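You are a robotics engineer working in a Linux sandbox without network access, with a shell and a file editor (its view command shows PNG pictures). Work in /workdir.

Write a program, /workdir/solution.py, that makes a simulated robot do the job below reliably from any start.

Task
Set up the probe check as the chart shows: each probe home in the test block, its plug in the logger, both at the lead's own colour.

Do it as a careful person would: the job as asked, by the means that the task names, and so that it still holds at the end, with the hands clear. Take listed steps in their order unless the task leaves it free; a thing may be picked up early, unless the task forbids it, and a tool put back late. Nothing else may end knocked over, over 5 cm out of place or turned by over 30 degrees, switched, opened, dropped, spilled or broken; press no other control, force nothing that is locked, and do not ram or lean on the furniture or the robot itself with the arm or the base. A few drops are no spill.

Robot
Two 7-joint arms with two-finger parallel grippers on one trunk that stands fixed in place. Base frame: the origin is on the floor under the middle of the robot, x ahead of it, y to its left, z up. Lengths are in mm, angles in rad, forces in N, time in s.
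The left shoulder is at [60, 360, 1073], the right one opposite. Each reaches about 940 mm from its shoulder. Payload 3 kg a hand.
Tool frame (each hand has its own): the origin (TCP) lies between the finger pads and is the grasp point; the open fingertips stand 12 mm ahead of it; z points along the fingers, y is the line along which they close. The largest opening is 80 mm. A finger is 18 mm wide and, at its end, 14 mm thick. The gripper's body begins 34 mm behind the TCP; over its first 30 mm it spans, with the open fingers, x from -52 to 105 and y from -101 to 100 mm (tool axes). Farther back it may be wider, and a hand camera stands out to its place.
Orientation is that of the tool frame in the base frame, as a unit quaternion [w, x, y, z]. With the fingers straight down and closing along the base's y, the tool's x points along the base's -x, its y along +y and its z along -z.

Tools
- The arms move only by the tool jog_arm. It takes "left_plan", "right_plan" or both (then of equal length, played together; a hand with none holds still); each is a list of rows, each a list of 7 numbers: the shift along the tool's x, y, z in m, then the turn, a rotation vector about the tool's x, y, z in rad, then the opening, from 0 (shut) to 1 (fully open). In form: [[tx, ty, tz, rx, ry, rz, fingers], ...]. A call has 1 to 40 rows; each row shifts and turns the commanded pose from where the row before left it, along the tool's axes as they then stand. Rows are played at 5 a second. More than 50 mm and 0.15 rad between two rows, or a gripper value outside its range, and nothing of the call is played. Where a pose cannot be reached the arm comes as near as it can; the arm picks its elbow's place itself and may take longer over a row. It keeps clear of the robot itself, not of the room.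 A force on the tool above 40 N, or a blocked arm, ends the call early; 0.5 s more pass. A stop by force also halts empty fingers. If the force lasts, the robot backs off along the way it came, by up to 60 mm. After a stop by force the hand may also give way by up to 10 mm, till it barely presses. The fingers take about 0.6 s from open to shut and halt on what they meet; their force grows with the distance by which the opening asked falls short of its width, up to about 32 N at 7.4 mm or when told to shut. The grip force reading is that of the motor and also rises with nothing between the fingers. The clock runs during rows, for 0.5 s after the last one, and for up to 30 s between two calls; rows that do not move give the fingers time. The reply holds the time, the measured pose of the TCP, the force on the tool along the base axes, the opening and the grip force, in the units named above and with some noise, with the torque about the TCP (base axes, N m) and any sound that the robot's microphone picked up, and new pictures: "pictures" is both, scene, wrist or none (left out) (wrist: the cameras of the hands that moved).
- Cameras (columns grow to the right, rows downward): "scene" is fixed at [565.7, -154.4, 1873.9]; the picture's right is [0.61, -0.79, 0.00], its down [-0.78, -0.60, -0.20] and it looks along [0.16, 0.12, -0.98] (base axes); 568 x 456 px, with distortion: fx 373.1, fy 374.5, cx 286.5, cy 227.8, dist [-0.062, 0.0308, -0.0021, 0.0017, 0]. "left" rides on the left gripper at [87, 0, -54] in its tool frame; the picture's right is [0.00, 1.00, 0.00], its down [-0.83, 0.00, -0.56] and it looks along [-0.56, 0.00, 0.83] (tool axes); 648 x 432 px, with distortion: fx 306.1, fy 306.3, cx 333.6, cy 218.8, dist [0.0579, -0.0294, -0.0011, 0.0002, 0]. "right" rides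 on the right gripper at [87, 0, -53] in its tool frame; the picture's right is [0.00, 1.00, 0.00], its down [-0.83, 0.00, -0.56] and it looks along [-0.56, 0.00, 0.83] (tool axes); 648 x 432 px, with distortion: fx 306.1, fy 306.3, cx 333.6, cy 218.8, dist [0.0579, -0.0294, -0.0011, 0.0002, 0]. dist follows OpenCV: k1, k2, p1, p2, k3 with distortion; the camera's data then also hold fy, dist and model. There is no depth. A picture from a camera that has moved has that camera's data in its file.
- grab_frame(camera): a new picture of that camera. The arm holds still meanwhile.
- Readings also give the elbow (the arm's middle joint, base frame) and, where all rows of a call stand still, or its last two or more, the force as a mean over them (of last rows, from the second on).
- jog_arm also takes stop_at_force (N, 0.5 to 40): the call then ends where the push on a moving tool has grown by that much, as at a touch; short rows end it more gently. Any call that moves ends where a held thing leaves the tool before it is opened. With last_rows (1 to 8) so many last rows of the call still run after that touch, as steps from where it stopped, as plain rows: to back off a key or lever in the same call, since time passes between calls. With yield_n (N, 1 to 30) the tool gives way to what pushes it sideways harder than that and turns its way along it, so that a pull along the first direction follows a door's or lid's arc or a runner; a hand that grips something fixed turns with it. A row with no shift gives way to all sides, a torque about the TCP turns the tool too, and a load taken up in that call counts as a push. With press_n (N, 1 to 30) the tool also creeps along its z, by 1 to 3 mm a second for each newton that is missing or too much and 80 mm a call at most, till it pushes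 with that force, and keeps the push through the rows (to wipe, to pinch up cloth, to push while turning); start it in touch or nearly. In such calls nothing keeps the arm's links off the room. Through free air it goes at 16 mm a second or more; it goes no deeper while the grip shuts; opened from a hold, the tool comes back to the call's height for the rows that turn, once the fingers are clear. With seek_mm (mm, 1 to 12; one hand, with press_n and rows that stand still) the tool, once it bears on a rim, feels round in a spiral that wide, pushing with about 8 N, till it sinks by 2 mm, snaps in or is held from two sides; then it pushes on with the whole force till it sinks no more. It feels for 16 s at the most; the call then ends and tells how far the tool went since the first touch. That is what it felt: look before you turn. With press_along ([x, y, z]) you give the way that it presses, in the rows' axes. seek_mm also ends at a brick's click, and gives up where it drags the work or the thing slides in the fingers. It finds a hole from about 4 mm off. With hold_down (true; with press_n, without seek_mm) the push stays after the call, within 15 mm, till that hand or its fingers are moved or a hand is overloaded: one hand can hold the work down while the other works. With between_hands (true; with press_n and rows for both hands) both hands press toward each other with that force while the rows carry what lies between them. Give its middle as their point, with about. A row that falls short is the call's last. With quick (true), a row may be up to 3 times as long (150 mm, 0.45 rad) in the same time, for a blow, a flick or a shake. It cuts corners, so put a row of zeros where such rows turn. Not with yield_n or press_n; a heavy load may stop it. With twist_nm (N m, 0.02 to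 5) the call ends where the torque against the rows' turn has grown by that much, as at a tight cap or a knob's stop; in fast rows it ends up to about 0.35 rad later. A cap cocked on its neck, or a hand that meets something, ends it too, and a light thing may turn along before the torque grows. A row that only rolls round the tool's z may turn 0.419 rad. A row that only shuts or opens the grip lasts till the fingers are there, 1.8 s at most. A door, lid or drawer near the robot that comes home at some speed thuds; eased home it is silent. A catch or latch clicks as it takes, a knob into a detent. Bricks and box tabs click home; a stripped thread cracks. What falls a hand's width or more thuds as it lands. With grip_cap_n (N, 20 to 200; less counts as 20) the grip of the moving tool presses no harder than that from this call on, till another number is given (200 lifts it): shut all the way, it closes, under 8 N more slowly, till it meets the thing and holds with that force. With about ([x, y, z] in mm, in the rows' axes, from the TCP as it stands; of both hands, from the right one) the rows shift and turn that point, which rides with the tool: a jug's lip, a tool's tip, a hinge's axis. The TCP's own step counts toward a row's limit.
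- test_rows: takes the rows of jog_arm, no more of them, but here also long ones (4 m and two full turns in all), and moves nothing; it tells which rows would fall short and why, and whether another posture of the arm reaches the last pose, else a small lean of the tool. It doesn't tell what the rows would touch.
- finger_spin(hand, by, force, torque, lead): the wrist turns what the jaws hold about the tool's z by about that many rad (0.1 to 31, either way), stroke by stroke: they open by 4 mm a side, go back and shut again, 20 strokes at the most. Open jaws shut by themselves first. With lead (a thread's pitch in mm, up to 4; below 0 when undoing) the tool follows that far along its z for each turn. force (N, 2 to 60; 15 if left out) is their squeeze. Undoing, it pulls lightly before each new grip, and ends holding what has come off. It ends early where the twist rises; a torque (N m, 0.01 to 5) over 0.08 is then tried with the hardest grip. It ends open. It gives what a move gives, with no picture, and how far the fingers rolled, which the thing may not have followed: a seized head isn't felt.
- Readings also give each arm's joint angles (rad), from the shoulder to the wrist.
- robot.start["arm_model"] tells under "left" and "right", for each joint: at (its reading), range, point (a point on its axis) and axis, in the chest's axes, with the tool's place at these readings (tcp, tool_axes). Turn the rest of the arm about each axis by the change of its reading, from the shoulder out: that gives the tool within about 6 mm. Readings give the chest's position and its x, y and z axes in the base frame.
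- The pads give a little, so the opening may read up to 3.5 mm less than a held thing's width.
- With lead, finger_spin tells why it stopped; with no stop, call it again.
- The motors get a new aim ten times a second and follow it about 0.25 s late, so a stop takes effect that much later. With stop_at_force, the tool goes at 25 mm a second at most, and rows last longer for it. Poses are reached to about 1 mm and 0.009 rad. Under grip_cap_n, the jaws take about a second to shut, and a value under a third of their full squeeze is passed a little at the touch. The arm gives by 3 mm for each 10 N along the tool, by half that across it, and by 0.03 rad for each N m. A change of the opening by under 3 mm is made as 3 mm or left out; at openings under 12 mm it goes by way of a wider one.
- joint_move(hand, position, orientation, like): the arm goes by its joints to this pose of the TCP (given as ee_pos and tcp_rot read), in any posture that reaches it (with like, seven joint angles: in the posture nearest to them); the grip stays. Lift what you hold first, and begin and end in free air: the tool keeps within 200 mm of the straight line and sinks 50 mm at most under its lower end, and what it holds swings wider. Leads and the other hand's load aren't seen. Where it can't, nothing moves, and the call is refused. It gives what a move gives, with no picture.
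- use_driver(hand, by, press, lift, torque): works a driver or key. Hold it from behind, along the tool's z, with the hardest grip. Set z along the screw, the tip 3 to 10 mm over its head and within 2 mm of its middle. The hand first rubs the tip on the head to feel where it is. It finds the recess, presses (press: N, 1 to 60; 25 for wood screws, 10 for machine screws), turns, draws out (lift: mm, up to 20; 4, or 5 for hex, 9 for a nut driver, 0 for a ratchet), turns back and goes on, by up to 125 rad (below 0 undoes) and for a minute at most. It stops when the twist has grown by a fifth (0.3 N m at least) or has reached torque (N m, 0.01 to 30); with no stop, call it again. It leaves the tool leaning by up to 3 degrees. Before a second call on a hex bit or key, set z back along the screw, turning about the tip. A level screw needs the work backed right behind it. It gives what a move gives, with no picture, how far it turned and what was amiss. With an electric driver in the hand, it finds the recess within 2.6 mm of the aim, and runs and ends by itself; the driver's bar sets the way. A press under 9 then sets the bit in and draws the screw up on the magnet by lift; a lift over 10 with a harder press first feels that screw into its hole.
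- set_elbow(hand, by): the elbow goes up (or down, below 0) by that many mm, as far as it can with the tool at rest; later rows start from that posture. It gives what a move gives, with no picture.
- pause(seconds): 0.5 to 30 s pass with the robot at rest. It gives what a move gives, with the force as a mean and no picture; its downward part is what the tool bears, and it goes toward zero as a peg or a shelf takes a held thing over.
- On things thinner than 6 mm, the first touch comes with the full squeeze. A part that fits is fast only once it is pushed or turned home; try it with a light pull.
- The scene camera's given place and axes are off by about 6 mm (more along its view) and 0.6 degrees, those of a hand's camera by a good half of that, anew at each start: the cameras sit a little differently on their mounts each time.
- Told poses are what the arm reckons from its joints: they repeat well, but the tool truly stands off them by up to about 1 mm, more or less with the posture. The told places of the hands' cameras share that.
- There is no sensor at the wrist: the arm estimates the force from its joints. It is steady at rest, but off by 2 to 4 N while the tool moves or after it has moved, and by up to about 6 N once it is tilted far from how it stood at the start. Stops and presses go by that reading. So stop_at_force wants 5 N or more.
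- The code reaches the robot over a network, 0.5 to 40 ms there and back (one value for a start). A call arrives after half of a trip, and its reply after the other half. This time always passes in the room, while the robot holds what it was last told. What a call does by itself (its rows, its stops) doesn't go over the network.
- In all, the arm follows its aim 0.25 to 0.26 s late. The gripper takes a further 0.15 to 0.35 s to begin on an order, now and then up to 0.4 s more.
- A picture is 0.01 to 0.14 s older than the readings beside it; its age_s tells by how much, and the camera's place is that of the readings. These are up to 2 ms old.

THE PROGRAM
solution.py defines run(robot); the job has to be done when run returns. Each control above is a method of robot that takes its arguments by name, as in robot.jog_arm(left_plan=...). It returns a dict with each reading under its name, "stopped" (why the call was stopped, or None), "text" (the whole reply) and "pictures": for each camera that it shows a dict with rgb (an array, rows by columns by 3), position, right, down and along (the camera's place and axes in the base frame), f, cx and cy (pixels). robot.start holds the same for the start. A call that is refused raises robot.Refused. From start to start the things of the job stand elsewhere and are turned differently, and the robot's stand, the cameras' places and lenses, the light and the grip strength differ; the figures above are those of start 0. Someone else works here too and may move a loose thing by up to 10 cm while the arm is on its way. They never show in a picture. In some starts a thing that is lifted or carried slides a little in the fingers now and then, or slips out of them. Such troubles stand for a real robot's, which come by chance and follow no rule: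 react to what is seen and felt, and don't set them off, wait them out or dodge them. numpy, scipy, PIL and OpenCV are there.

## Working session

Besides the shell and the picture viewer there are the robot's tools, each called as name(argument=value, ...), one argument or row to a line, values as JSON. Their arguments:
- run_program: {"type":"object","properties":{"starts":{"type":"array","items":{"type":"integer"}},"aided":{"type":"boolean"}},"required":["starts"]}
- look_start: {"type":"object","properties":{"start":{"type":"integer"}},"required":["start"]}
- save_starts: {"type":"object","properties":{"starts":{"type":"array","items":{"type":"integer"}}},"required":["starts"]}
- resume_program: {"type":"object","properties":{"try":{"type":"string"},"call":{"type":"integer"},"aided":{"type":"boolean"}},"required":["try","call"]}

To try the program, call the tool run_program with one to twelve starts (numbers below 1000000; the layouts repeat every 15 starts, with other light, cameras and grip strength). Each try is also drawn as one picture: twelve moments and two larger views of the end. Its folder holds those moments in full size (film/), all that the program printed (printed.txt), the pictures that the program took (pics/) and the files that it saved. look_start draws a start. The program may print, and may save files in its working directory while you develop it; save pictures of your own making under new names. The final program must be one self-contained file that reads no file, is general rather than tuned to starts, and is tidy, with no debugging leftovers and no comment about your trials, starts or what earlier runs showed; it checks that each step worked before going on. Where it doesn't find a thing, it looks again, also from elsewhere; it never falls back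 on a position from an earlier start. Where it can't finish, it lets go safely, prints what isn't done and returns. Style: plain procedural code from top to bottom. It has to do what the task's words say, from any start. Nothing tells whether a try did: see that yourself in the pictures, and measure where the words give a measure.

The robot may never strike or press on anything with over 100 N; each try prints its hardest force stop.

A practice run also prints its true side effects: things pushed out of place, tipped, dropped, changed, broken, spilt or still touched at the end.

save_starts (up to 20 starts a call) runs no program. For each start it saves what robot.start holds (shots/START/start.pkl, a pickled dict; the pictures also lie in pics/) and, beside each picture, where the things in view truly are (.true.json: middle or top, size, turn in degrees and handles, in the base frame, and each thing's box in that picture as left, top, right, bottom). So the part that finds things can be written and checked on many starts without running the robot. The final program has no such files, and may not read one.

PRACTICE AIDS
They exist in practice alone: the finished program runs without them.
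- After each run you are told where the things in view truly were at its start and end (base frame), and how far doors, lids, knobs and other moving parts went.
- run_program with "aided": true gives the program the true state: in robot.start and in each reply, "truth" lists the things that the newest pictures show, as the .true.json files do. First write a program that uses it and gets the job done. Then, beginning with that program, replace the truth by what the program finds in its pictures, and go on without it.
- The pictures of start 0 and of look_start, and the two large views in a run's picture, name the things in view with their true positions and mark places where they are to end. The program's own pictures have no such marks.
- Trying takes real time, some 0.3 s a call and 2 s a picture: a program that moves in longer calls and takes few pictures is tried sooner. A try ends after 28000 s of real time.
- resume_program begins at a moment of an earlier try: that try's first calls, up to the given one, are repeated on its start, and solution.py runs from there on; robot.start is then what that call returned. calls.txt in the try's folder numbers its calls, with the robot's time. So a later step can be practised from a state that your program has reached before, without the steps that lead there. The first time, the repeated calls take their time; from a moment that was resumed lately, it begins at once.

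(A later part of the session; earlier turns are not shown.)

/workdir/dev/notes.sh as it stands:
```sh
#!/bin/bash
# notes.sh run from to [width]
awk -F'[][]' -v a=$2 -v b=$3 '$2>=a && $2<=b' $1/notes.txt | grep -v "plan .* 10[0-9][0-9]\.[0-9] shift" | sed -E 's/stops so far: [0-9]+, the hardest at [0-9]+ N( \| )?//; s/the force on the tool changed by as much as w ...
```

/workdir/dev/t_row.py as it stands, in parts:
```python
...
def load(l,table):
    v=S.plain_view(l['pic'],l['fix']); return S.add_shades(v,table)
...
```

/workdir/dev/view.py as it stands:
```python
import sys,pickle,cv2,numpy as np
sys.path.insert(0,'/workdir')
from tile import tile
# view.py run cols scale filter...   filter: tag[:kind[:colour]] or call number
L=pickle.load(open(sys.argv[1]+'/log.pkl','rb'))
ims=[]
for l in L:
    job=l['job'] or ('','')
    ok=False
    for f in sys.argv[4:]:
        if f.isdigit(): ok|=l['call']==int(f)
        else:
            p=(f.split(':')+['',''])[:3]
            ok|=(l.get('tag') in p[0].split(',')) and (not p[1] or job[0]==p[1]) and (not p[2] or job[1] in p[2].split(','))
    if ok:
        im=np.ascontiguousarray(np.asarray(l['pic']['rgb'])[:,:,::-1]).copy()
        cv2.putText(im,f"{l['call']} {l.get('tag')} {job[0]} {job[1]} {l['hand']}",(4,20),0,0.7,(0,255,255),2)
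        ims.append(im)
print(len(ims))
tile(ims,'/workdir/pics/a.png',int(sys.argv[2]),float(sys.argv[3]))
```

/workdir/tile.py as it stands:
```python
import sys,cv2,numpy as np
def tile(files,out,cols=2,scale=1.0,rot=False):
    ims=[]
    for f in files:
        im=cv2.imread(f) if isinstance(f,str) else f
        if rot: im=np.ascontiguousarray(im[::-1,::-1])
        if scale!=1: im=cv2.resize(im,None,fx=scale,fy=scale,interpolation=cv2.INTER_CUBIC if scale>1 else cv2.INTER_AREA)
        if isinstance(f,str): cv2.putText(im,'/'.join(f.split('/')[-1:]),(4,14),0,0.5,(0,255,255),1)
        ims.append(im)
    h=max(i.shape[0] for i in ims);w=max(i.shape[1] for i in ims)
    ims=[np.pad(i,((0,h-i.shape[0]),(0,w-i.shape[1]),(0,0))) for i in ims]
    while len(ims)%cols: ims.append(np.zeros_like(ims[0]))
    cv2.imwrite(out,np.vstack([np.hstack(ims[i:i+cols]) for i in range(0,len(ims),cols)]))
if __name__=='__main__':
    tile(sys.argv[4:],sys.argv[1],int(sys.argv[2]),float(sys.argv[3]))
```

```bash
cd /workdir && python dev/sum.py runs/016_start{36,38,42,44} | cut -c1-260
```

```text
## runs/016_start36
19@54 probe orange: h spot[586,-384],2.1 st e5 SNAP40
53@128 probe green: ! posture 0.449 -0.157 h spot[588,244],1.8 st e5 SNAP40
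89@204 probe purple: h spot[586,-278],5.0 e6 ! catch 21 no34 ! deep 25.0 e5 ! catch 21 no32 ! deep 25.0 e7 ! catch 22 no31 ! deep 24.0 ! posture -0.654 -0.15 h st e5 ! catch 20 ! catch 21 ! catch 22 ! catch 22 SNAP37
203@411 probe yellow: h spot[658,176],1.4 e6 no32 ! deep 32.0 ! posture -0.695 -0.145 st PT3
249@518 probe red: h spot[614,306],0.2 st e6 SNAP41
284@595 probe brown: h spot[676,-350],0.6 st e5 SNAP41
319@673 probe white: h spot[642,-234],5.9 e5 ! catch 22 ! catch 21 no33 ! deep 34.0 ! posture -0.689 -0.148 st PT3
369@783 probe blue: ! posture -0.492 -0.154 h spot[666,210],2.8 e6 no32 ! deep 29.0 ! posture -0.771 -0.159 st PT0
418@900 survey :
424@920 plug blue: h st e5 SNAP15
449@978 plug white: h st e5 SNAP15
473@1036 plug brown: h st e5 SNAP15
497@1088 plug yellow: ! posture -0.414 -0.147 h st e5 SNAP15
522@1142 plug purple: h st e5 SNAP15
546@1198 plug green: ! posture -0.476 -0.15 h st e5 SNAP15
571@1256 plug red: h st R? e5 SNAP15
595@1310 plug orange: ! posture -0.62 -0.147 h st e4 SNAP15
620@1366 check : ! posture -0.419 -0.157
## runs/016_start38
19@54 probe orange: h spot[584,-390],1.8 st e7 SNAP42
53@127 probe green: h spot[588,220],2.0 st e6 SNAP41
88@203 probe purple: h spot[586,-270],3.2 e7 ! catch 21 no33 ! deep 26.0 e5 ! catch 20 no32 ! deep 26.0 e6 ! catch 21 no31 ! deep 25.0 ! posture -0.623 -0.147 h h st e9 SNAP43
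199@426 probe yellow: h spot[626,250],1.0 e6 no32 ! deep 33.0 st PT-4
245@533 probe red: h spot[606,350],0.2 st e5 SNAP39
280@612 probe brown: h spot[680,-300],0.7 st R? e7 SNAP40
315@691 probe blue: ! posture -0.494 -0.15 h spot[574,296],3.9 R? e6 no33 ! deep 29.0 ! posture -0.621 -0.148 st PT1
364@802 probe white: h spot[658,-218],3.3 e6 no33 ! deep 32.0 ! posture -0.81 -0.154 st PT0
409@915 survey : ! posture -0.424 -0.159
416@937 plug white: h st e4 SNAP15
439@986 plug blue: h st e5 SNAP16
463@1040 plug brown: ! posture -0.445 -0.154 h st e5 SNAP15
488@1096 plug yellow: ! posture -0.665 -0.155 h st e5 SNAP15
513@1153 plug purple: ! posture -0.478 -0.152 h st e5 SNAP15
538@1210 plug green: ! posture -0.524 -0.152 h H? st e5 SNAP15
563@1274 plug red:
575@1340 plug orange: ! posture -0.693 -0.138 h st R? e5 SNAP15
600@1398 check : ! posture -0.419 -0.152
## runs/016_start42
19@53 probe green: h spot[590,260],1.5 st e5 SNAP40
54@126 probe orange: h spot[588,-350],1.4 st e6 ! catch 17 ! catch 16 SNAP40
94@210 probe purple: h spot[590,-258],4.6 e5 no32 ! deep 30.0 st PT1
140@311 probe yellow: ! posture -0.565 -0.154 h spot[660,196],1.9 e5 no34 ! deep 33.0 st PT3
187@416 probe red: h spot[690,292],0.4 st e5 SNAP40
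222@492 probe brown: h spot[692,-318],0.9 st e6 SNAP41
257@572 probe white: h spot[644,-232],5.8 e5 ! catch 22 ! catch 21 no33 ! deep 34.0 ! posture -0.691 -0.154 st PT3
310@684 probe blue: ! posture -0.433 -0.148 h spot[596,278],0.6 e6 no34 ! deep 28.0 ! posture -0.791 -0.15 st F40356 F40362 F40368 F40370 PF2 st PF15 LOST392 h
413@946 survey : ! posture -0.609 -0.152
419@965 plug white: h st e5 SNAP16
442@1015 plug brown: h st e5 SNAP15
466@1069 plug yellow: ! posture -0.428 -0.154 h st e5 SNAP15
491@1126 plug purple: ! posture -0.517 -0.15 h st e6 SNAP16
516@1185 plug green: ! posture -0.489 -0.15 h st e5 SNAP16
541@1242 plug red: h st e4 SNAP13
564@1295 plug orange: h st e6 SNAP16
588@1349 check : ! posture -0.627 -0.148
## runs/016_start44
19@53 probe green: h spot[656,332],1.6 st e7 SNAP40
54@128 probe orange: h spot[584,-298],1.8 st R? e6 SNAP41
89@207 probe purple: h spot[592,-196],3.0 h st e5 ! catch 21 ! catch 21 SNAP38
140@321 probe yellow: h spot[624,252],2.2 e5 no34 ! deep 34.0 st PT3
185@424 probe red: h spot[602,410],0.2 st e6 ! catch 17 ! catch 13 SNAP40
225@510 probe brown: h spot[684,-238],0.7 st e6 ! catch 16 ! catch 15 SNAP40
266@595 probe white: h spot[680,-158],3.8 e6 ! catch 22 no34 ! deep 33.0 ! posture -0.522 -0.147 st PT1
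314@701 probe blue: ! posture -0.405 -0.155 h spot[600,272],4.8 R? e6 no32 ! deep 31.0 ! posture -0.805 -0.155 st PT2
362@809 survey :
368@829 plug blue: h st e5 SNAP13
392@892 plug white: h F40396 spot[728,-186],5.1 h st e5 SNAP15
427@974 plug brown: h st e5 SNAP16
451@1028 plug yellow: ! posture -0.445 -0.152 h st e5 SNAP15
476@1084 plug purple: h st e4 SNAP14
500@1141 plug green: ! posture -0.499 -0.138 h st e6 SNAP16
525@1198 plug red: h st e4 SNAP12
548@1253 plug orange: ! posture -0.44 -0.154 h st R? R? R? e5 SNAP15
573@1313 check : ! posture -0.412 -0.154
```

View /workdir/runs/016_start31/film.png

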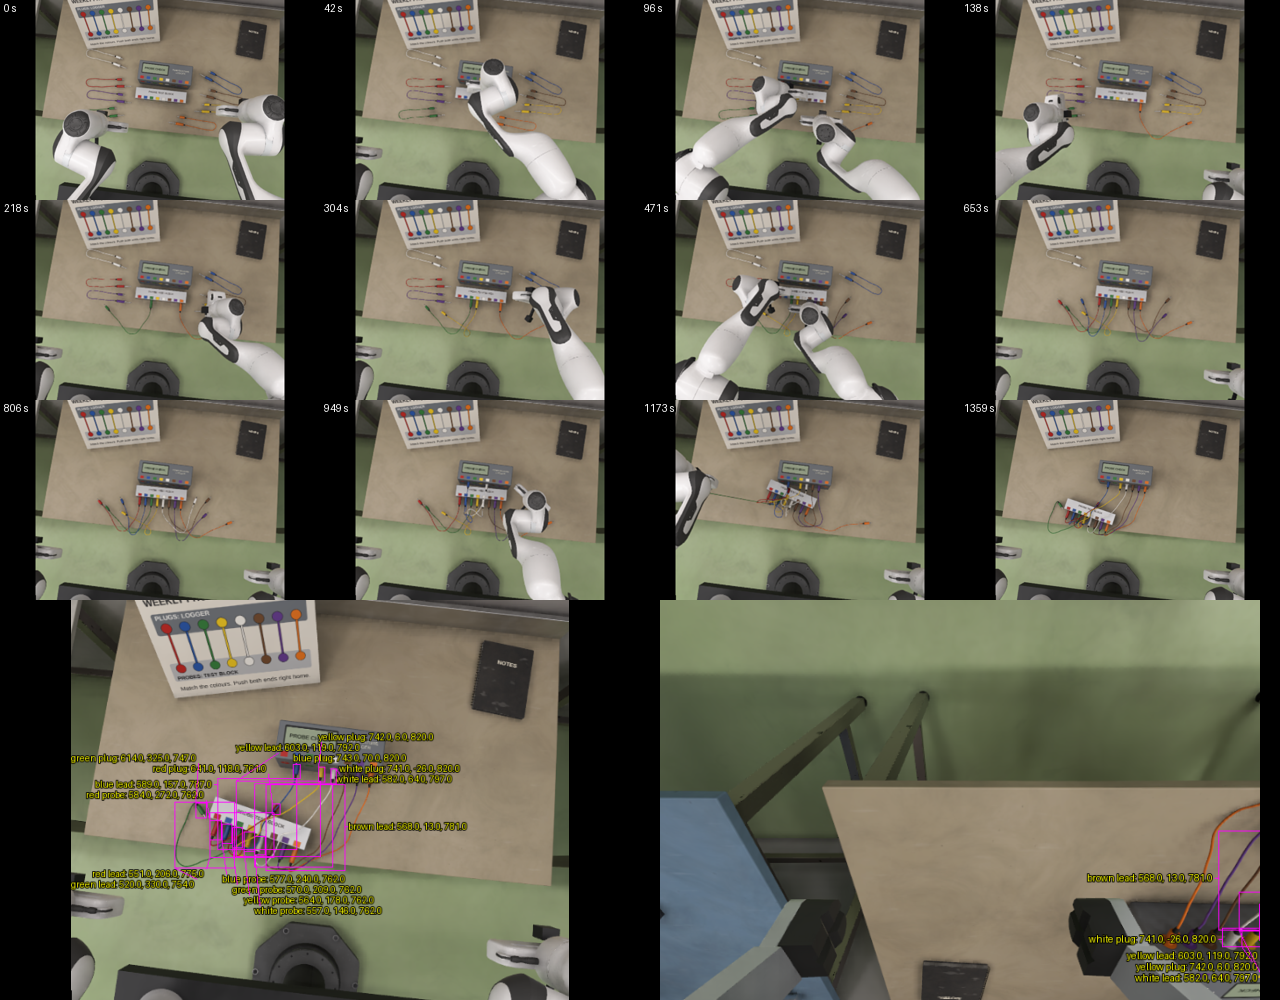

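```bash
cd /workdir && dev/notes.sh runs/016_start31 489 524 220
```

```text
[489] l 1102.3 [727. 6.9 877.] [-1. 12.4 0.1] err F [-0.6, 0.4, -1.0] o 49.5 
[489] row (([-0.02, -0.18, 0.13, 0.]), 321)
[489] stands out [-4.5 -1. 1.5] 0.8 outline [-2. -0. 1.5]
[489] ===== plug green 1102.3
[489] plan left 0.0 shift -2.5 slant 0 [48. 12. 0.] open 23 depth 8.4 room 27 spare 170 True
[489] plan right 18.6 shift -5.0 slant 0 [48. 18. 0.] open 23 depth 9.2 room 17 spare 16 False
[490] r 1108.1 [390.2 -450.1 1029.3] [-0.2 -0.1 0.1] err [0.2 -0.1 -0.7] F [-1.9, 2.0, 0.8] o 0.0 
[491] l 1111.6 [586.9 270.6 837.2] [48. 12. -0.1] err [-0. 0.3 -0.6] F [0.3, 0.2, 0.3] o 29.7 
[491] hover [606.07 286.03 746.4 0.91 0.] 1.6750524044036865
[491] plan left 1.5 shift -2.5 slant 0 [52. 12. 0.] open 23 depth 8.4 room 27 spare 158 True
[491] plan right 20.5 shift -5.0 slant 0 [52. 18. 0.] open 23 depth 9.2 room 17 spare 13 False
[492] l 1116.0 [600.4 278.8 776.2] [52.2 12. 0.1] err [-0.3 -0.3 0.1] F [0.3, -0.7, -0.5] o 22.4 
[493] l 1117.7 [603.6 282.5 754.9] [52.2 12. 0.1] err [0.1 -0.2 0.3] F [0.3, 1.6, -0.8] o 22.4 
[494] l 1119.4 [603.7 282.5 754.9] [52.2 12. 0.1] err F [0.0, 1.4, -0.5] o 11.9 
[495] l 1121.5 [600.4 280. 813.8] [52.2 11.9 0.] err [-0.5 0.6 -0.4] F [-1.5, -0.6, 0.6] o 11.9 
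[495] hold [-1.48 -0.91 8.77] yaw -0.13 pitch 12.25 share 0.91
[496] l 1127.4 [692.3 38.8 893.4] [-1.1 12.5 -0.2] err [-1.2 -0.8 0.5] F [-0.8, 2.3, 0.5] o 11.9 
[496] row (([0.12, 0.01, -0.15, -0.]), 254)
[496] hold [-2.31 -1.05 9.21] yaw 0.05 pitch 12.08 share 0.89
[496] steady [778.99 -101.06 883.51] 142 0 28 76.93523323903673
[497] r 1132.9 [777.1 -104.6 894.4] [-0.7 0.1 37.3] err [-1.8 2.5 0.9] F [-1.7, -1.1, 3.0] o 0.0 
[498] r 1134.6 [779.1 -101.6 882.5] [-1.2 0.1 37.3] err [0.1 -0.5 5.] F [-2.4, -1.2, 4.3] o 0.0 stopped in row 5 (right hand): TOUCH
[499] r 1136.5 [778.9 -101.5 882.3] [-1.5 0.7 37.] err F [1.2, 0.8, 26.2] o 0.0 
[500] l 1139.4 [707.3 40. 828.5] [-1.1 12.1 -0.3] err [-0.5 0.5 0.5] F [-1.1, 1.9, -0.6] H[0.8, 0.7, 26.6] o 11.9 
[500] row (([-0.34, -0.07, 0.17, 0.]), 109)
[500] hold [-2.23 -1.33 8.73] yaw -0.04 pitch 11.8 share 0.83
[500] offset [-15.3 0.18 0.91] [-0.12 0.27]
[501] l 1141.6 [715.5 39.3 827.3] [-1.1 12.1 -0.5] err [0.9 -0.4 -0.3] F [-1.0, 0.5, -1.6] H[1.5, 1.1, 26.0] o 2.0 
[501] row (([0.02, -0.35, 0.42, 0.]), 123)
[501] hold [-3.41 -1.48 10.26] yaw -0.19 pitch 12.78 share 0.24
[501] offset [-7.07 -0.03 -0.71]
[502] l 1143.2 [717.6 39.4 827.8] [-1.2 12.1 0.1] err [0. 0.1 -0.2] F [-1.0, -0.4, 1.0] H[0.7, 0.7, 26.7] o 2.0 
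[502] offset [-4.98 0.22 -0.23]
[503] l 1144.1 [720.2 38.5 828.] [-1.2 12.1 0.1] err [-0.4 -0.6 -0.] F [-1.2, 2.6, 0.3] H[0.6, 0.8, 26.5] o 2.0 
[503] offset [-2.36 -0.63 -0.03]
[504] l 1145.8 [727.1 38.3 828.4] [-1.2 12.1 0.1] err [-1.5 -0.4 0.4] F [-7.2, 3.4, 0.0] H[1.1, 0.7, 26.3] o 2.0 
[504] row (([0.28, 0.33, -0.22, 0.]), 98)
[504] hold [-14.61 -1.58 10.49] yaw 0.31 pitch 34.21 share 0.3
[504] entered [4.33 -1.05 0.6]
[505] l 1148.3 [706.4 39.6 827.8] [-1.2 12.1 0.1] err [1.6 0.9 -0.6] F [0.7, 0.8, -0.6] H[1.0, 0.8, 26.1] o 2.0 
[506] l 1149.7 [707.8 38.9 828.3] [-1.2 12.1 0.1] err [-0. -0.7 0.4] F [0.2, 0.9, -1.2] H[0.5, 0.7, 26.6] o 2.0 
[506] row (([-0.07, 0.01, -0.11, -0.]), 122)
[506] hold [-2.79 -1.99 8.02] yaw -1.35 pitch 8.94 share 0.31
[506] offset [-15.01 -0.83 0.61] [-0.07 0.26]
[507] r 1152.3 [774.6 -155.6 960.6] [-1.5 0.2 36.8] err [-2. 0. -13.6] F [-0.2, -0.2, 0.9] o 0.0 
[507] LOST plug green
[508] r 1155.8 [390.5 -450.8 1029.1] [0.2 -0.3 0.3] err [0.5 -0.8 -0.9] F [-2.1, 1.0, -1.1] o 0.0 
[509] l 1157.9 [718.8 40. 940.] [-0. -10.3 -0.3] err [0.3 1. 0.] F [0.2, 0.7, -0.2] o 79.9 
[510] l 1160.6 [619.3 216.6 970.] [0.1 -10. 0.4] err [-0.7 -0.6 0.] F [0.9, 1.6, -0.4] o 79.9 
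[511] l 1163.0 [739.7 257.5 969.7] [-0. -9.9 -0.2] err [-0.3 0.3 -0.3] F [-1.6, 1.4, 0.9] o 79.9 
[512] l 1166.2 [580.1 36.5 940.6] [-0. -9.9 -0.2] err [0.1 -0.7 0.6] F [-0.3, 0.6, -0.7] o 79.9 
[513] l 1169.7 [659.7 297.7 940.3] [-69.9 -10.3 -0.2] err [-0.3 0.5 0.3] F [0.6, 0.0, 0.6] o 79.9 
[514] l 1173.2 [659.9 443.3 997.1] [0.1 -10. 0.4] err [-0.1 -3.9 -2.9] F [-0.3, -7.8, -6.4] o 79.9 
[515] l 1175.7 [390.7 453.6 1030.9] [0.6 0.3 0.1] err [0.7 3.6 0.9] F [3.2, -3.6, -6.9] o 79.9 
[516] r 1178.6 [620.1 -222.9 970.] [-0.1 -10. -0.4] err [0.1 -0.1 0.] F [-0.7, -0.4, 0.9] H[3.5, -2.6, -7.9] o 79.5 
[517] r 1180.7 [740.5 -263.8 970.6] [0.1 -10. 0.2] err [0.5 -1. 0.6] F [-1.8, 0.1, 0.3] H[3.5, -4.0, -7.3] o 79.5 
[518] r 1183.6 [580.7 -42.2 939.] [-0.1 -9.9 0.1] err [0.7 0.6 -1.] F [-0.6, -1.7, 1.2] H[3.8, -4.7, -6.6] o 79.5 
[519] r 1187.2 [659.7 -302.9 941.3] [70. -10.2 -0.2] err [-0.3 -0.1 1.3] F [-1.8, 0.7, 0.4] H[4.1, -3.4, -7.0] o 79.5 
[520] r 1190.5 [660.4 -452.7 999.4] [0. -10.1 0.1] err [0.4 0.1 -0.6] F [-1.6, 0.8, 0.7] o 79.5 
[520] ===== plug red 1190.5
[520] plan left 0.0 shift -2.5 slant 0 [47. 12. 0.] open 23 depth 8.4 room 27 spare 188 True
[521] r 1194.4 [389.4 -449.3 1028.6] [0.2 0.2 -0.2] err [-0.6 0.7 -1.4] F [-0.4, 0.1, -0.5] H[3.9, -3.3, -6.9] o 79.5 
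[522] l 1197.5 [611.4 311.6 840.] [46.5 11.7 -0.2] err [-3.4 -2.8 2.2] F [0.7, 1.6, 0.2] o 30.4 heard: thud
[523] l 1200.9 [639.8 330.1 940.6] [-0. -9.9 -0.2] err [0.1 -0.4 0.6] F [-1.5, 1.5, -0.2] o 79.9 
[524] l 1203.1 [620.5 217.2 969.6] [0.1 -10. 0.2] err [0.5 -0. -0.4] F [-0.3, 0.5, -0.8] o 79.9 
```

```bash
cd /workdir && python dev/view.py runs/016_start31 3 0.66 500 501 504 506 509 510 512 514 522
```

```text
9
```

View /workdir/pics/a.png

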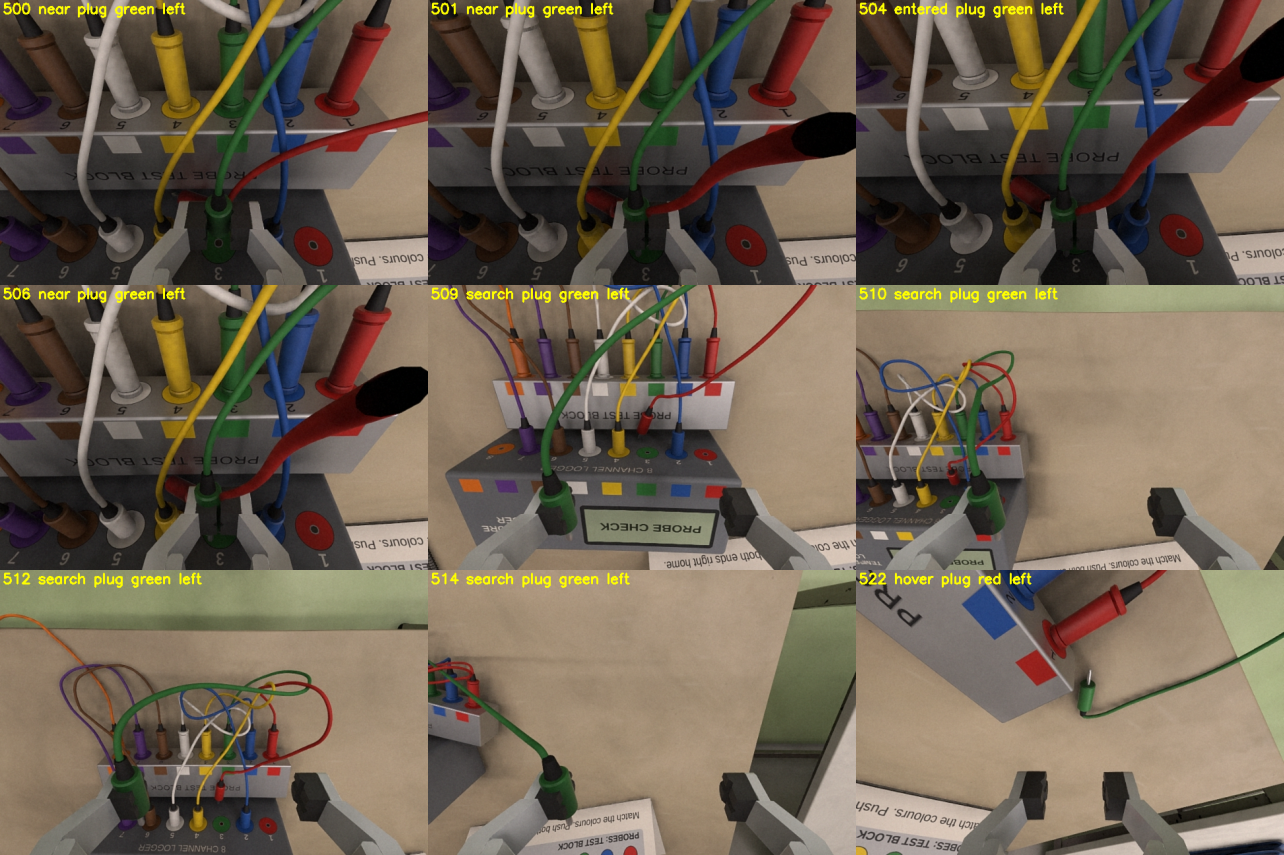

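```bash
cd /workdir && python - <<'E'
import sys,pickle,cv2,numpy as np
sys.path.insert(0,'.')
from tile import tile
ims=[]
for r in (30,31,32,33,36,38,42,44):
    L=pickle.load(open(f'runs/016_start{r}/log.pkl','rb'))
    S=[l for l in L if l.get('tag')=='survey' and l['job'] and l['job'][0]=='survey']
    for l in S[0::2]:
        im=np.ascontiguousarray(np.asarray(l['pic']['rgb'])[:330,:,::-1]).copy()
        cv2.putText(im,f"{r} {l['hand']}",(4,20),0,0.7,(0,255,255),2); ims.append(im)
tile(ims[:8],'pics/a.png',2,0.95); tile(ims[8:],'pics/b.png',2,0.95)
E
```

```text
(no output)
```

View /workdir/pics/a.png

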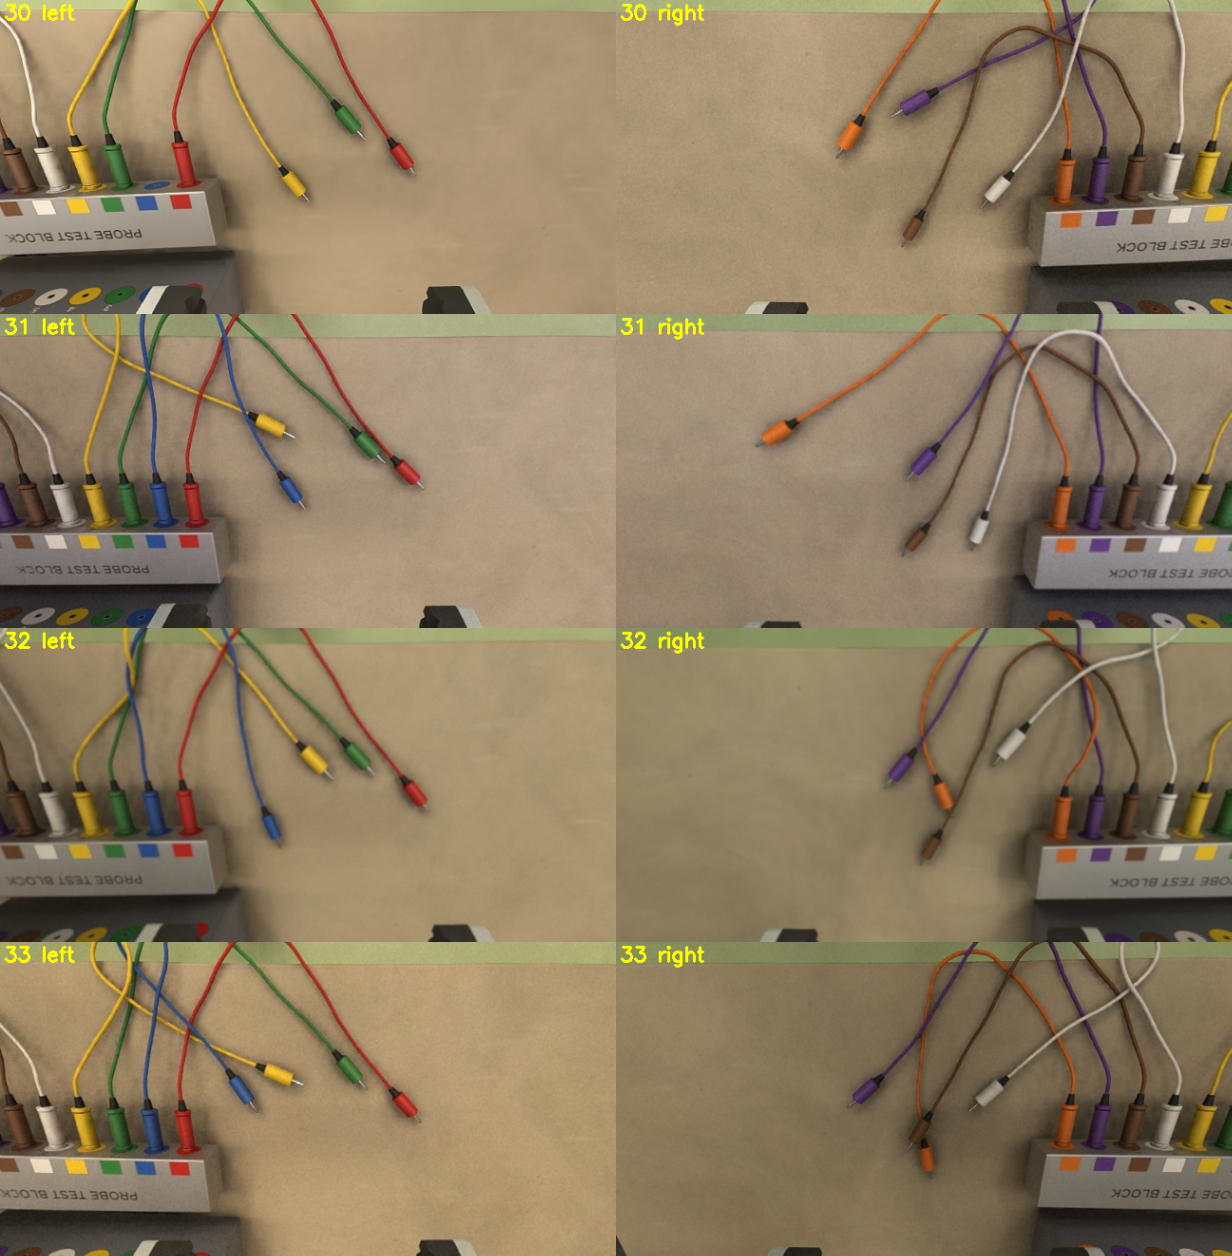

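```bash
cd /workdir && ls runs/016_start33/film | head -20; python - <<'E'
import sys,pickle,cv2,numpy as np,glob
sys.path.insert(0,'.')
from tile import tile
ims=[]
for r in (30,32,33,36,38,44):
    f=sorted(glob.glob(f'runs/016_start{r}/film/*'))
    f=[x for x in f if x.endswith('.png')]
    im=cv2.imread(f[11]); h,w=im.shape[:2]
    im=cv2.resize(im[int(.28*h):int(.8*h),int(.22*w):int(.82*w)],(640,440),interpolation=cv2.INTER_CUBIC)
    cv2.putText(im,f"{r}",(4,20),0,0.7,(0,255,255),2); ims.append(im)
print(h,w)
tile(ims,'pics/a.png',3,0.7)
E
```

```text
00_0s.png
01_37s.png
02_89s.png
03_129s.png
04_210s.png
05_297s.png
06_476s.png
07_657s.png
08_817s.png
09_957s.png
10_1177s.png
11_1344s.png
400 640
```

View /workdir/pics/a.png

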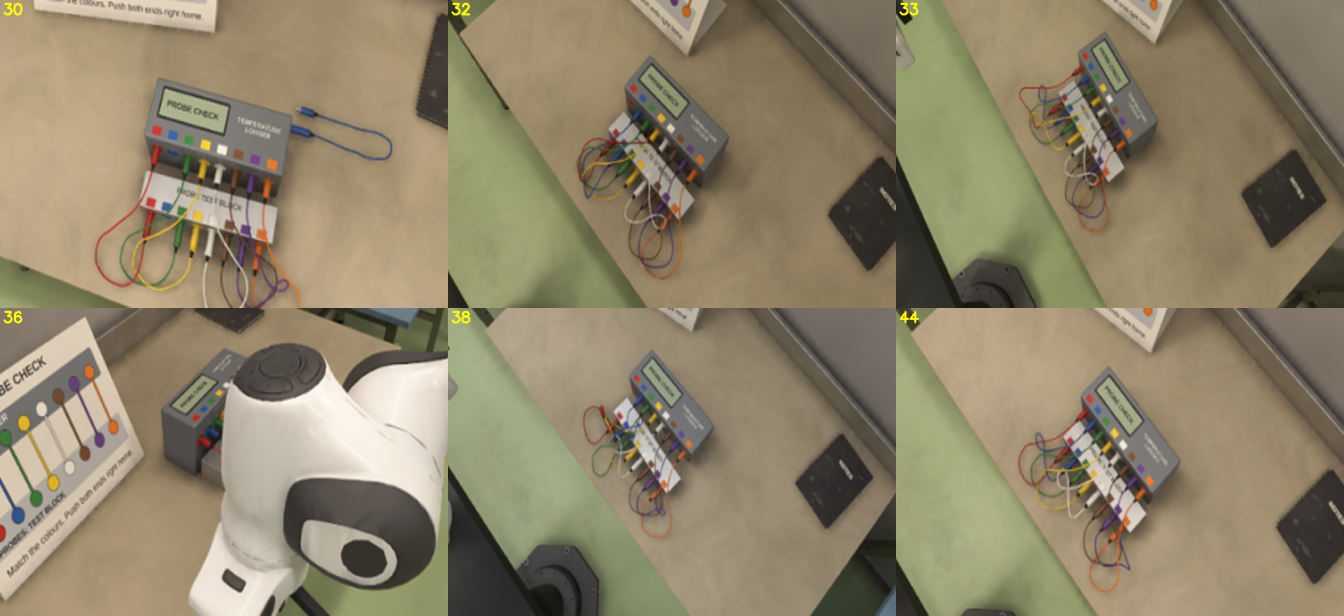

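```bash
cd /workdir && dev/notes.sh runs/016_start32 96 100 200; echo; dev/notes.sh runs/016_start33 296 301 260; echo; dev/notes.sh runs/016_start30 320 324 200 | head -12; grep "plan" runs/016_start30/notes.txt | awk -F'[][]' '$2>=320 && $2<=329'; echo;  dev/notes.sh runs/016_start38 563 568 200; echo; dev/notes.sh runs/016_start44 392 402 200;  python - <<'E'
import re,glob,numpy as np
for f in sorted(glob.glob('/workdir/runs/016*/notes.txt')):
    last=None
    for l in open(f):
        if '=====' in l or '] hover' in l: last=None
        m=re.search(r'hold \[(.*)\] yaw (\S+) pitch (\S+) share (\S+)',l)
        if m:
            h=np.array(m[1].split(),float);p=float(m[3])
            if last is not None and float(m[4])>0.6 and (np.abs(h-last[0]).max()>2 or abs(p-last[1])>4): print(f[-17:-10],l.strip(),last)
            if float(m[4])>0.6: last=(h,p)
E
```

```text
[96] r 231.4 [599. -143.3 755.3] [80.4 17.9 0.1] err F [2.2, 2.3, 0.5] o 12.4 
[97] r 233.5 [598.3 -149.7 814.4] [79.9 17.9 -0.1] err [0. -0.3 0.2] F [2.0, 1.7, -0.3] o 12.4 
[97] hold [-4.91 0.62 9.11] yaw -1.8 pitch 14.77 share 0.63
[97] spot [592. 198. 743.] 3.1
[98] r 239.8 [690.5 -122.1 1239.3] [21.1 28.9 0.1] err [0.1 -0.8 -0.7] F [3.0, 0.2, -0.7] o 12.3 heard: thud
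[99] r 244.9 [642.1 242.1 1240.4] [46. 51.3 -0.] err [1.1 0.3 0.4] F [3.9, 1.4, -0.5] o 12.3 
[100] r 248.6 [570.8 196.3 1070.2] [46.9 40. 0.2] err [0.2 0.9 0.2] F [2.7, 0.9, 1.0] o 12.3 

[296] r 673.9 [611.7 72.4 767.6] [-0.7 5.7 0.] err [-0.3 0.1 0.9] F [0.1, -0.2, -1.1] H[-1.9, 0.0, 27.0] o 21.5 
[297] r 675.4 [612.8 72.7 766.7] [-0.4 6.5 0.3] err [-0.2 0.4 -0.] F [-3.7, -1.9, -1.4] H[-1.7, 0.0, 27.0] o 13.7 
[298] r 676.5 [612.8 72.7 766.7] [-0.4 6.5 0.3] err F [-3.7, -1.9, -1.3] H[-1.6, 0.0, 27.0] o 13.7 
[299] r 678.0 [613.2 73.2 766.] [-0.4 6.3 0.2] err [-2.6 0.5 -0.7] F [-1.7, -0.5, -0.6] H[-1.0, -0.3, 26.2] o 12.4 stopped in row 2 (right hand): the held thing left the tool; the commanded pose is now the measured one
[300] r 679.4 [614.5 73.3 765.1] [-0.3 5.8 0.] err [-1.7 0.1 -0.9] F [-6.9, -1.9, -0.9] H[-1.5, 0.0, 26.8] o 10.4 
[301] r 680.3 [614.7 73.5 764.9] [-0.3 5.7 0.] err [-2.8 0.2 -0.2] F [-12.6, -3.9, 1.1] H[-0.8, 0.0, 26.5] o 10.3 

[320] r 695.5 [607.7 -32. 815.] [2.4 6.5 -0.] err [0.2 -0.4 -0.4] F [0.9, 0.7, -0.9] o 20.0 
[320] ===== probe blue 695.5
[321] r 699.4 [391.6 -450.8 1030.] [0.2 -0.2 0.3] err [1.6 -0.8 0.] F [-0.5, 0.8, -0.6] o 20.0 
[322] l 701.9 [640. 227.3 969.5] [0.1 -12.3 0.] err [0. 0.3 -0.5] F [0.1, -0.9, -2.4] o 80.0 
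[323] l 706.4 [389.5 450. 1028.9] [0.2 0.7 -0.1] err [-0.5 0. -1.1] F [0.0, -1.6, -1.8] o 80.0 
[324] l 707.6 [389.7 450.5 1029.7] [0.2 0.5 -0.] err F [-1.1, -1.2, -2.2] o 80.0 
[324] ! posture -0.415 -0.155
[322] plan left 1006.3 shift 1.0 slant 0 [90. 18.  0.] open 25 depth 8.3 room 6 spare -210 True
[322] plan right 1007.3 shift 1.0 slant 0 [90. 18.  0.] open 25 depth 8.3 room 6 spare -37 True
[325] plan left 1006.3 shift -3.0 slant 0 [91. 12.  0.] open 25 depth 7.5 room 6 spare -199 True
[325] plan right 1007.3 shift -3.0 slant 0 [91. 12.  0.] open 25 depth 7.5 room 6 spare -39 True
[326] plan left 1006.4 shift -3.0 slant 0 [91. 12.  0.] open 25 depth 7.5 room 6 spare -199 True
[326] plan right 1007.4 shift -3.0 slant 0 [91. 12.  0.] open 25 depth 7.5 room 6 spare -39 True
[327] plan left 1006.3 shift -3.0 slant 0 [91. 12.  0.] open 25 depth 7.5 room 6 spare -200 True
[327] plan right 1007.3 shift -3.0 slant 0 [91. 12.  0.] open 25 depth 7.5 room 6 spare -40 True
[328] plan left 1006.4 shift -3.0 slant 0 [92. 12.  0.] open 25 depth 7.5 room 6 spare -200 True
[328] plan right 1007.4 shift -3.0 slant 0 [92. 12.  0.] open 25 depth 7.5 room 6 spare -40 True
[329] plan left 1006.3 shift -3.0 slant 0 [91. 12.  0.] open 25 depth 7.5 room 6 spare -199 True
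[329] plan right 1007.3 shift -3.0 slant 0 [91. 12.  0.] open 25 depth 7.5 room 6 spare -39 True

[563] l 1273.9 [735.3 60.3 878.2] [0.3 11.8 -0.3] err F [0.5, 3.4, 1.3] o 50.2 
[563] row (([0.05, 0.02, -0.28, -0.]), 251)
[563] stands out [-4. -0. 1.5] 0.87 outline [-1.5 -1. 1.5]
[563] ===== plug red 1273.9
[563] plan left 0.0 shift -2.5 slant 0 [39. 12. 0.] open 23 depth 8.4 room 27 spare 209 True
[564] r 1280.0 [391.1 -450.5 1030.3] [0.3 0.2 -0.] err [1.1 -0.5 0.3] F [-1.7, 0.0, -0.6] o 0.0 
[565] l 1284.2 [625.6 308.9 839.3] [39.2 12.2 0.] err [0.5 0.9 1.5] F [2.8, 2.5, 0.1] o 30.2 
[566] l 1287.5 [651.3 321.6 939.7] [0.2 -9.9 -0.2] err [-0.8 -0.3 -0.3] F [0.6, 3.0, -0.7] o 79.9 
[566] plan left 3.0 shift -5.0 slant 15 [82. 6. 0.] open 28 depth 7.5 room 10 spare 39 True
[566] plan right 18.2 shift -2.5 slant 15 [82. 12. 0.] open 28 depth 8.4 room 7 spare 30 False
[567] l 1294.1 [652.6 159.2 837.9] [82.2 6.2 0.2] err [-0.7 0.1 -0.5] F [0.0, 2.9, 0.2] o 30.1 
[568] l 1298.9 [652.7 322.2 940.] [0. -10.1 0.1] err [0.6 0.3 0.] F [0.4, 2.1, 1.2] o 80.0 
[568] plan left 3.0 shift -5.0 slant 15 [82. 6. 0.] open 28 depth 7.5 room 10 spare 41 True
[568] plan right 18.2 shift -2.5 slant 15 [82. 12. 0.] open 28 depth 8.4 room 7 spare 30 False

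[392] l 892.1 [747.7 131.8 879.5] [-0.8 1.5 0.4] err F [-1.6, 0.0, -0.1] o 49.6 
[392] row (([-0.25, 0.38, 0.18, -0.]), 236)
[392] stands out [0. -0. -0.] 1.03 outline [0.5 -0. 1.5]
[392] ===== plug white 892.1
[392] plan left 19.8 shift -2.5 slant 15 [-9. 18. 0.] open 28 depth 9.2 room 4 spare 38 False
[392] plan right 3.9 shift -2.5 slant 15 [-9. 18. 0.] open 28 depth 9.2 room 4 spare 172 True
[393] l 897.9 [389.3 449.2 1030.4] [0.2 -0.1 0.] err [-0.7 -0.8 0.4] F [-0.1, -0.2, 0.4] o 49.6 
[394] r 901.0 [665.2 -137. 836.3] [-8.8 18. 0.1] err [-0.2 -0.4 0.3] F [1.1, -0.1, 0.3] o 30.0 
[394] hover [699.16 -143.7 746.4 -0.38 0.] 1.6722112894058228
[394] plan left 19.7 shift -2.5 slant 15 [-7. 18. 0.] open 28 depth 9.2 room 5 spare 34 False
[394] plan right 3.7 shift -2.5 slant 15 [-7. 18. 0.] open 28 depth 9.2 room 5 spare 171 True
[395] r 905.2 [686.9 -141.9 776.2] [-6.4 17.9 -0.] err [-0.3 -0.2 0.1] F [-0.2, -0.8, 1.3] o 27.0 
[396] r 906.9 [693.7 -141.5 757.9] [-6.7 18. -0.1] err [-0.3 1. 2.7] F [0.3, 0.3, -0.4] o 27.0 stopped in row 6 (right hand): the force on the tool passed its limit at 40 N (the readings are from afte
[397] r 908.6 [693.9 -141.7 758.1] [-6.7 18. -0.1] err F [0.1, -0.2, 0.8] o 11.6 
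[398] r 910.7 [687.2 -142.1 814.8] [-6.7 18. -0.1] err [-0.7 -0.4 0.6] F [-0.6, -0.6, -0.6] o 11.6 
[398] hold [-0.88 1. 13.4] yaw 1.17 pitch 17.45 share 0.76
[398] spot [728. -186. 743.] 5.1
[399] r 914.6 [724.4 -184.2 785.9] [-34.9 12.4 0.2] err [-0. 0.5 0.4] F [-0.1, -0.7, 0.5] o 11.6 
[400] r 916.9 [724.8 -185.4 758.6] [-35. 12.1 0.1] err [0.4 -0.7 3.1] F [0.5, -1.5, 1.6] o 11.6 stopped in row 8 (right hand): TOUCH
[401] r 918.2 [724.8 -185.4 758.6] [-35. 12.1 0.1] err F [0.7, -1.5, 1.4] o 22.6 
[402] r 919.5 [716.6 -179.9 807.3] [-35. 12.1 0.1] err [0.5 -0.5 -0.2] F [-0.2, 0.2, -0.9] o 22.6 
[402] plan left 26.2 shift -2.5 slant 0 [-35. 24. 4.] open 23 depth 11.9 room 3 spare 8 False
[402] plan right 3.1 shift -2.5 slant 0 [-35. 12. 0.] open 23 depth 8.4 room 2 spare 132 True
start31 [229] hold [ 1.93 -0.84  9.21] yaw 0.15 pitch 5.02 share 0.75 (array([ 0.71, -0.9 ,  8.82]), 10.3)
start33 [149] hold [ 2.82 -0.46  8.85] yaw -0.33 pitch 7.42 share 0.89 (array([ 2.12, -0.83,  8.11]), 12.3)
start33 [272] hold [ 7.06 -0.32  5.52] yaw 0.13 pitch 10.67 share 0.83 (array([ 3.28, -1.13,  7.9 ]), 10.67)
start44 [31] hold [3.85 0.89 9.7 ] yaw 0.26 pitch 7.81 share 0.86 (array([5.14, 0.55, 8.26]), 12.06)
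start44 [102] hold [-0.72  0.71 13.47] yaw -0.08 pitch 7.86 share 0.85 (array([ 1.44,  0.37, 11.8 ]), 12.4)
start44 [279] hold [2.27 0.86 6.76] yaw 0.14 pitch 7.08 share 0.8 (array([2.23, 0.66, 6.91]), 12.61)
start44 [328] hold [ 0.81  0.87 11.57] yaw 0.18 pitch 11.44 share 0.85 (array([ 0.4 ,  0.26, 10.35]), 17.65)
start44 [375] hold [-2.91  0.41 10.3 ] yaw -0.64 pitch 5.24 share 0.76 (array([-3.05,  0.51, 10.45]), 11.73)
```

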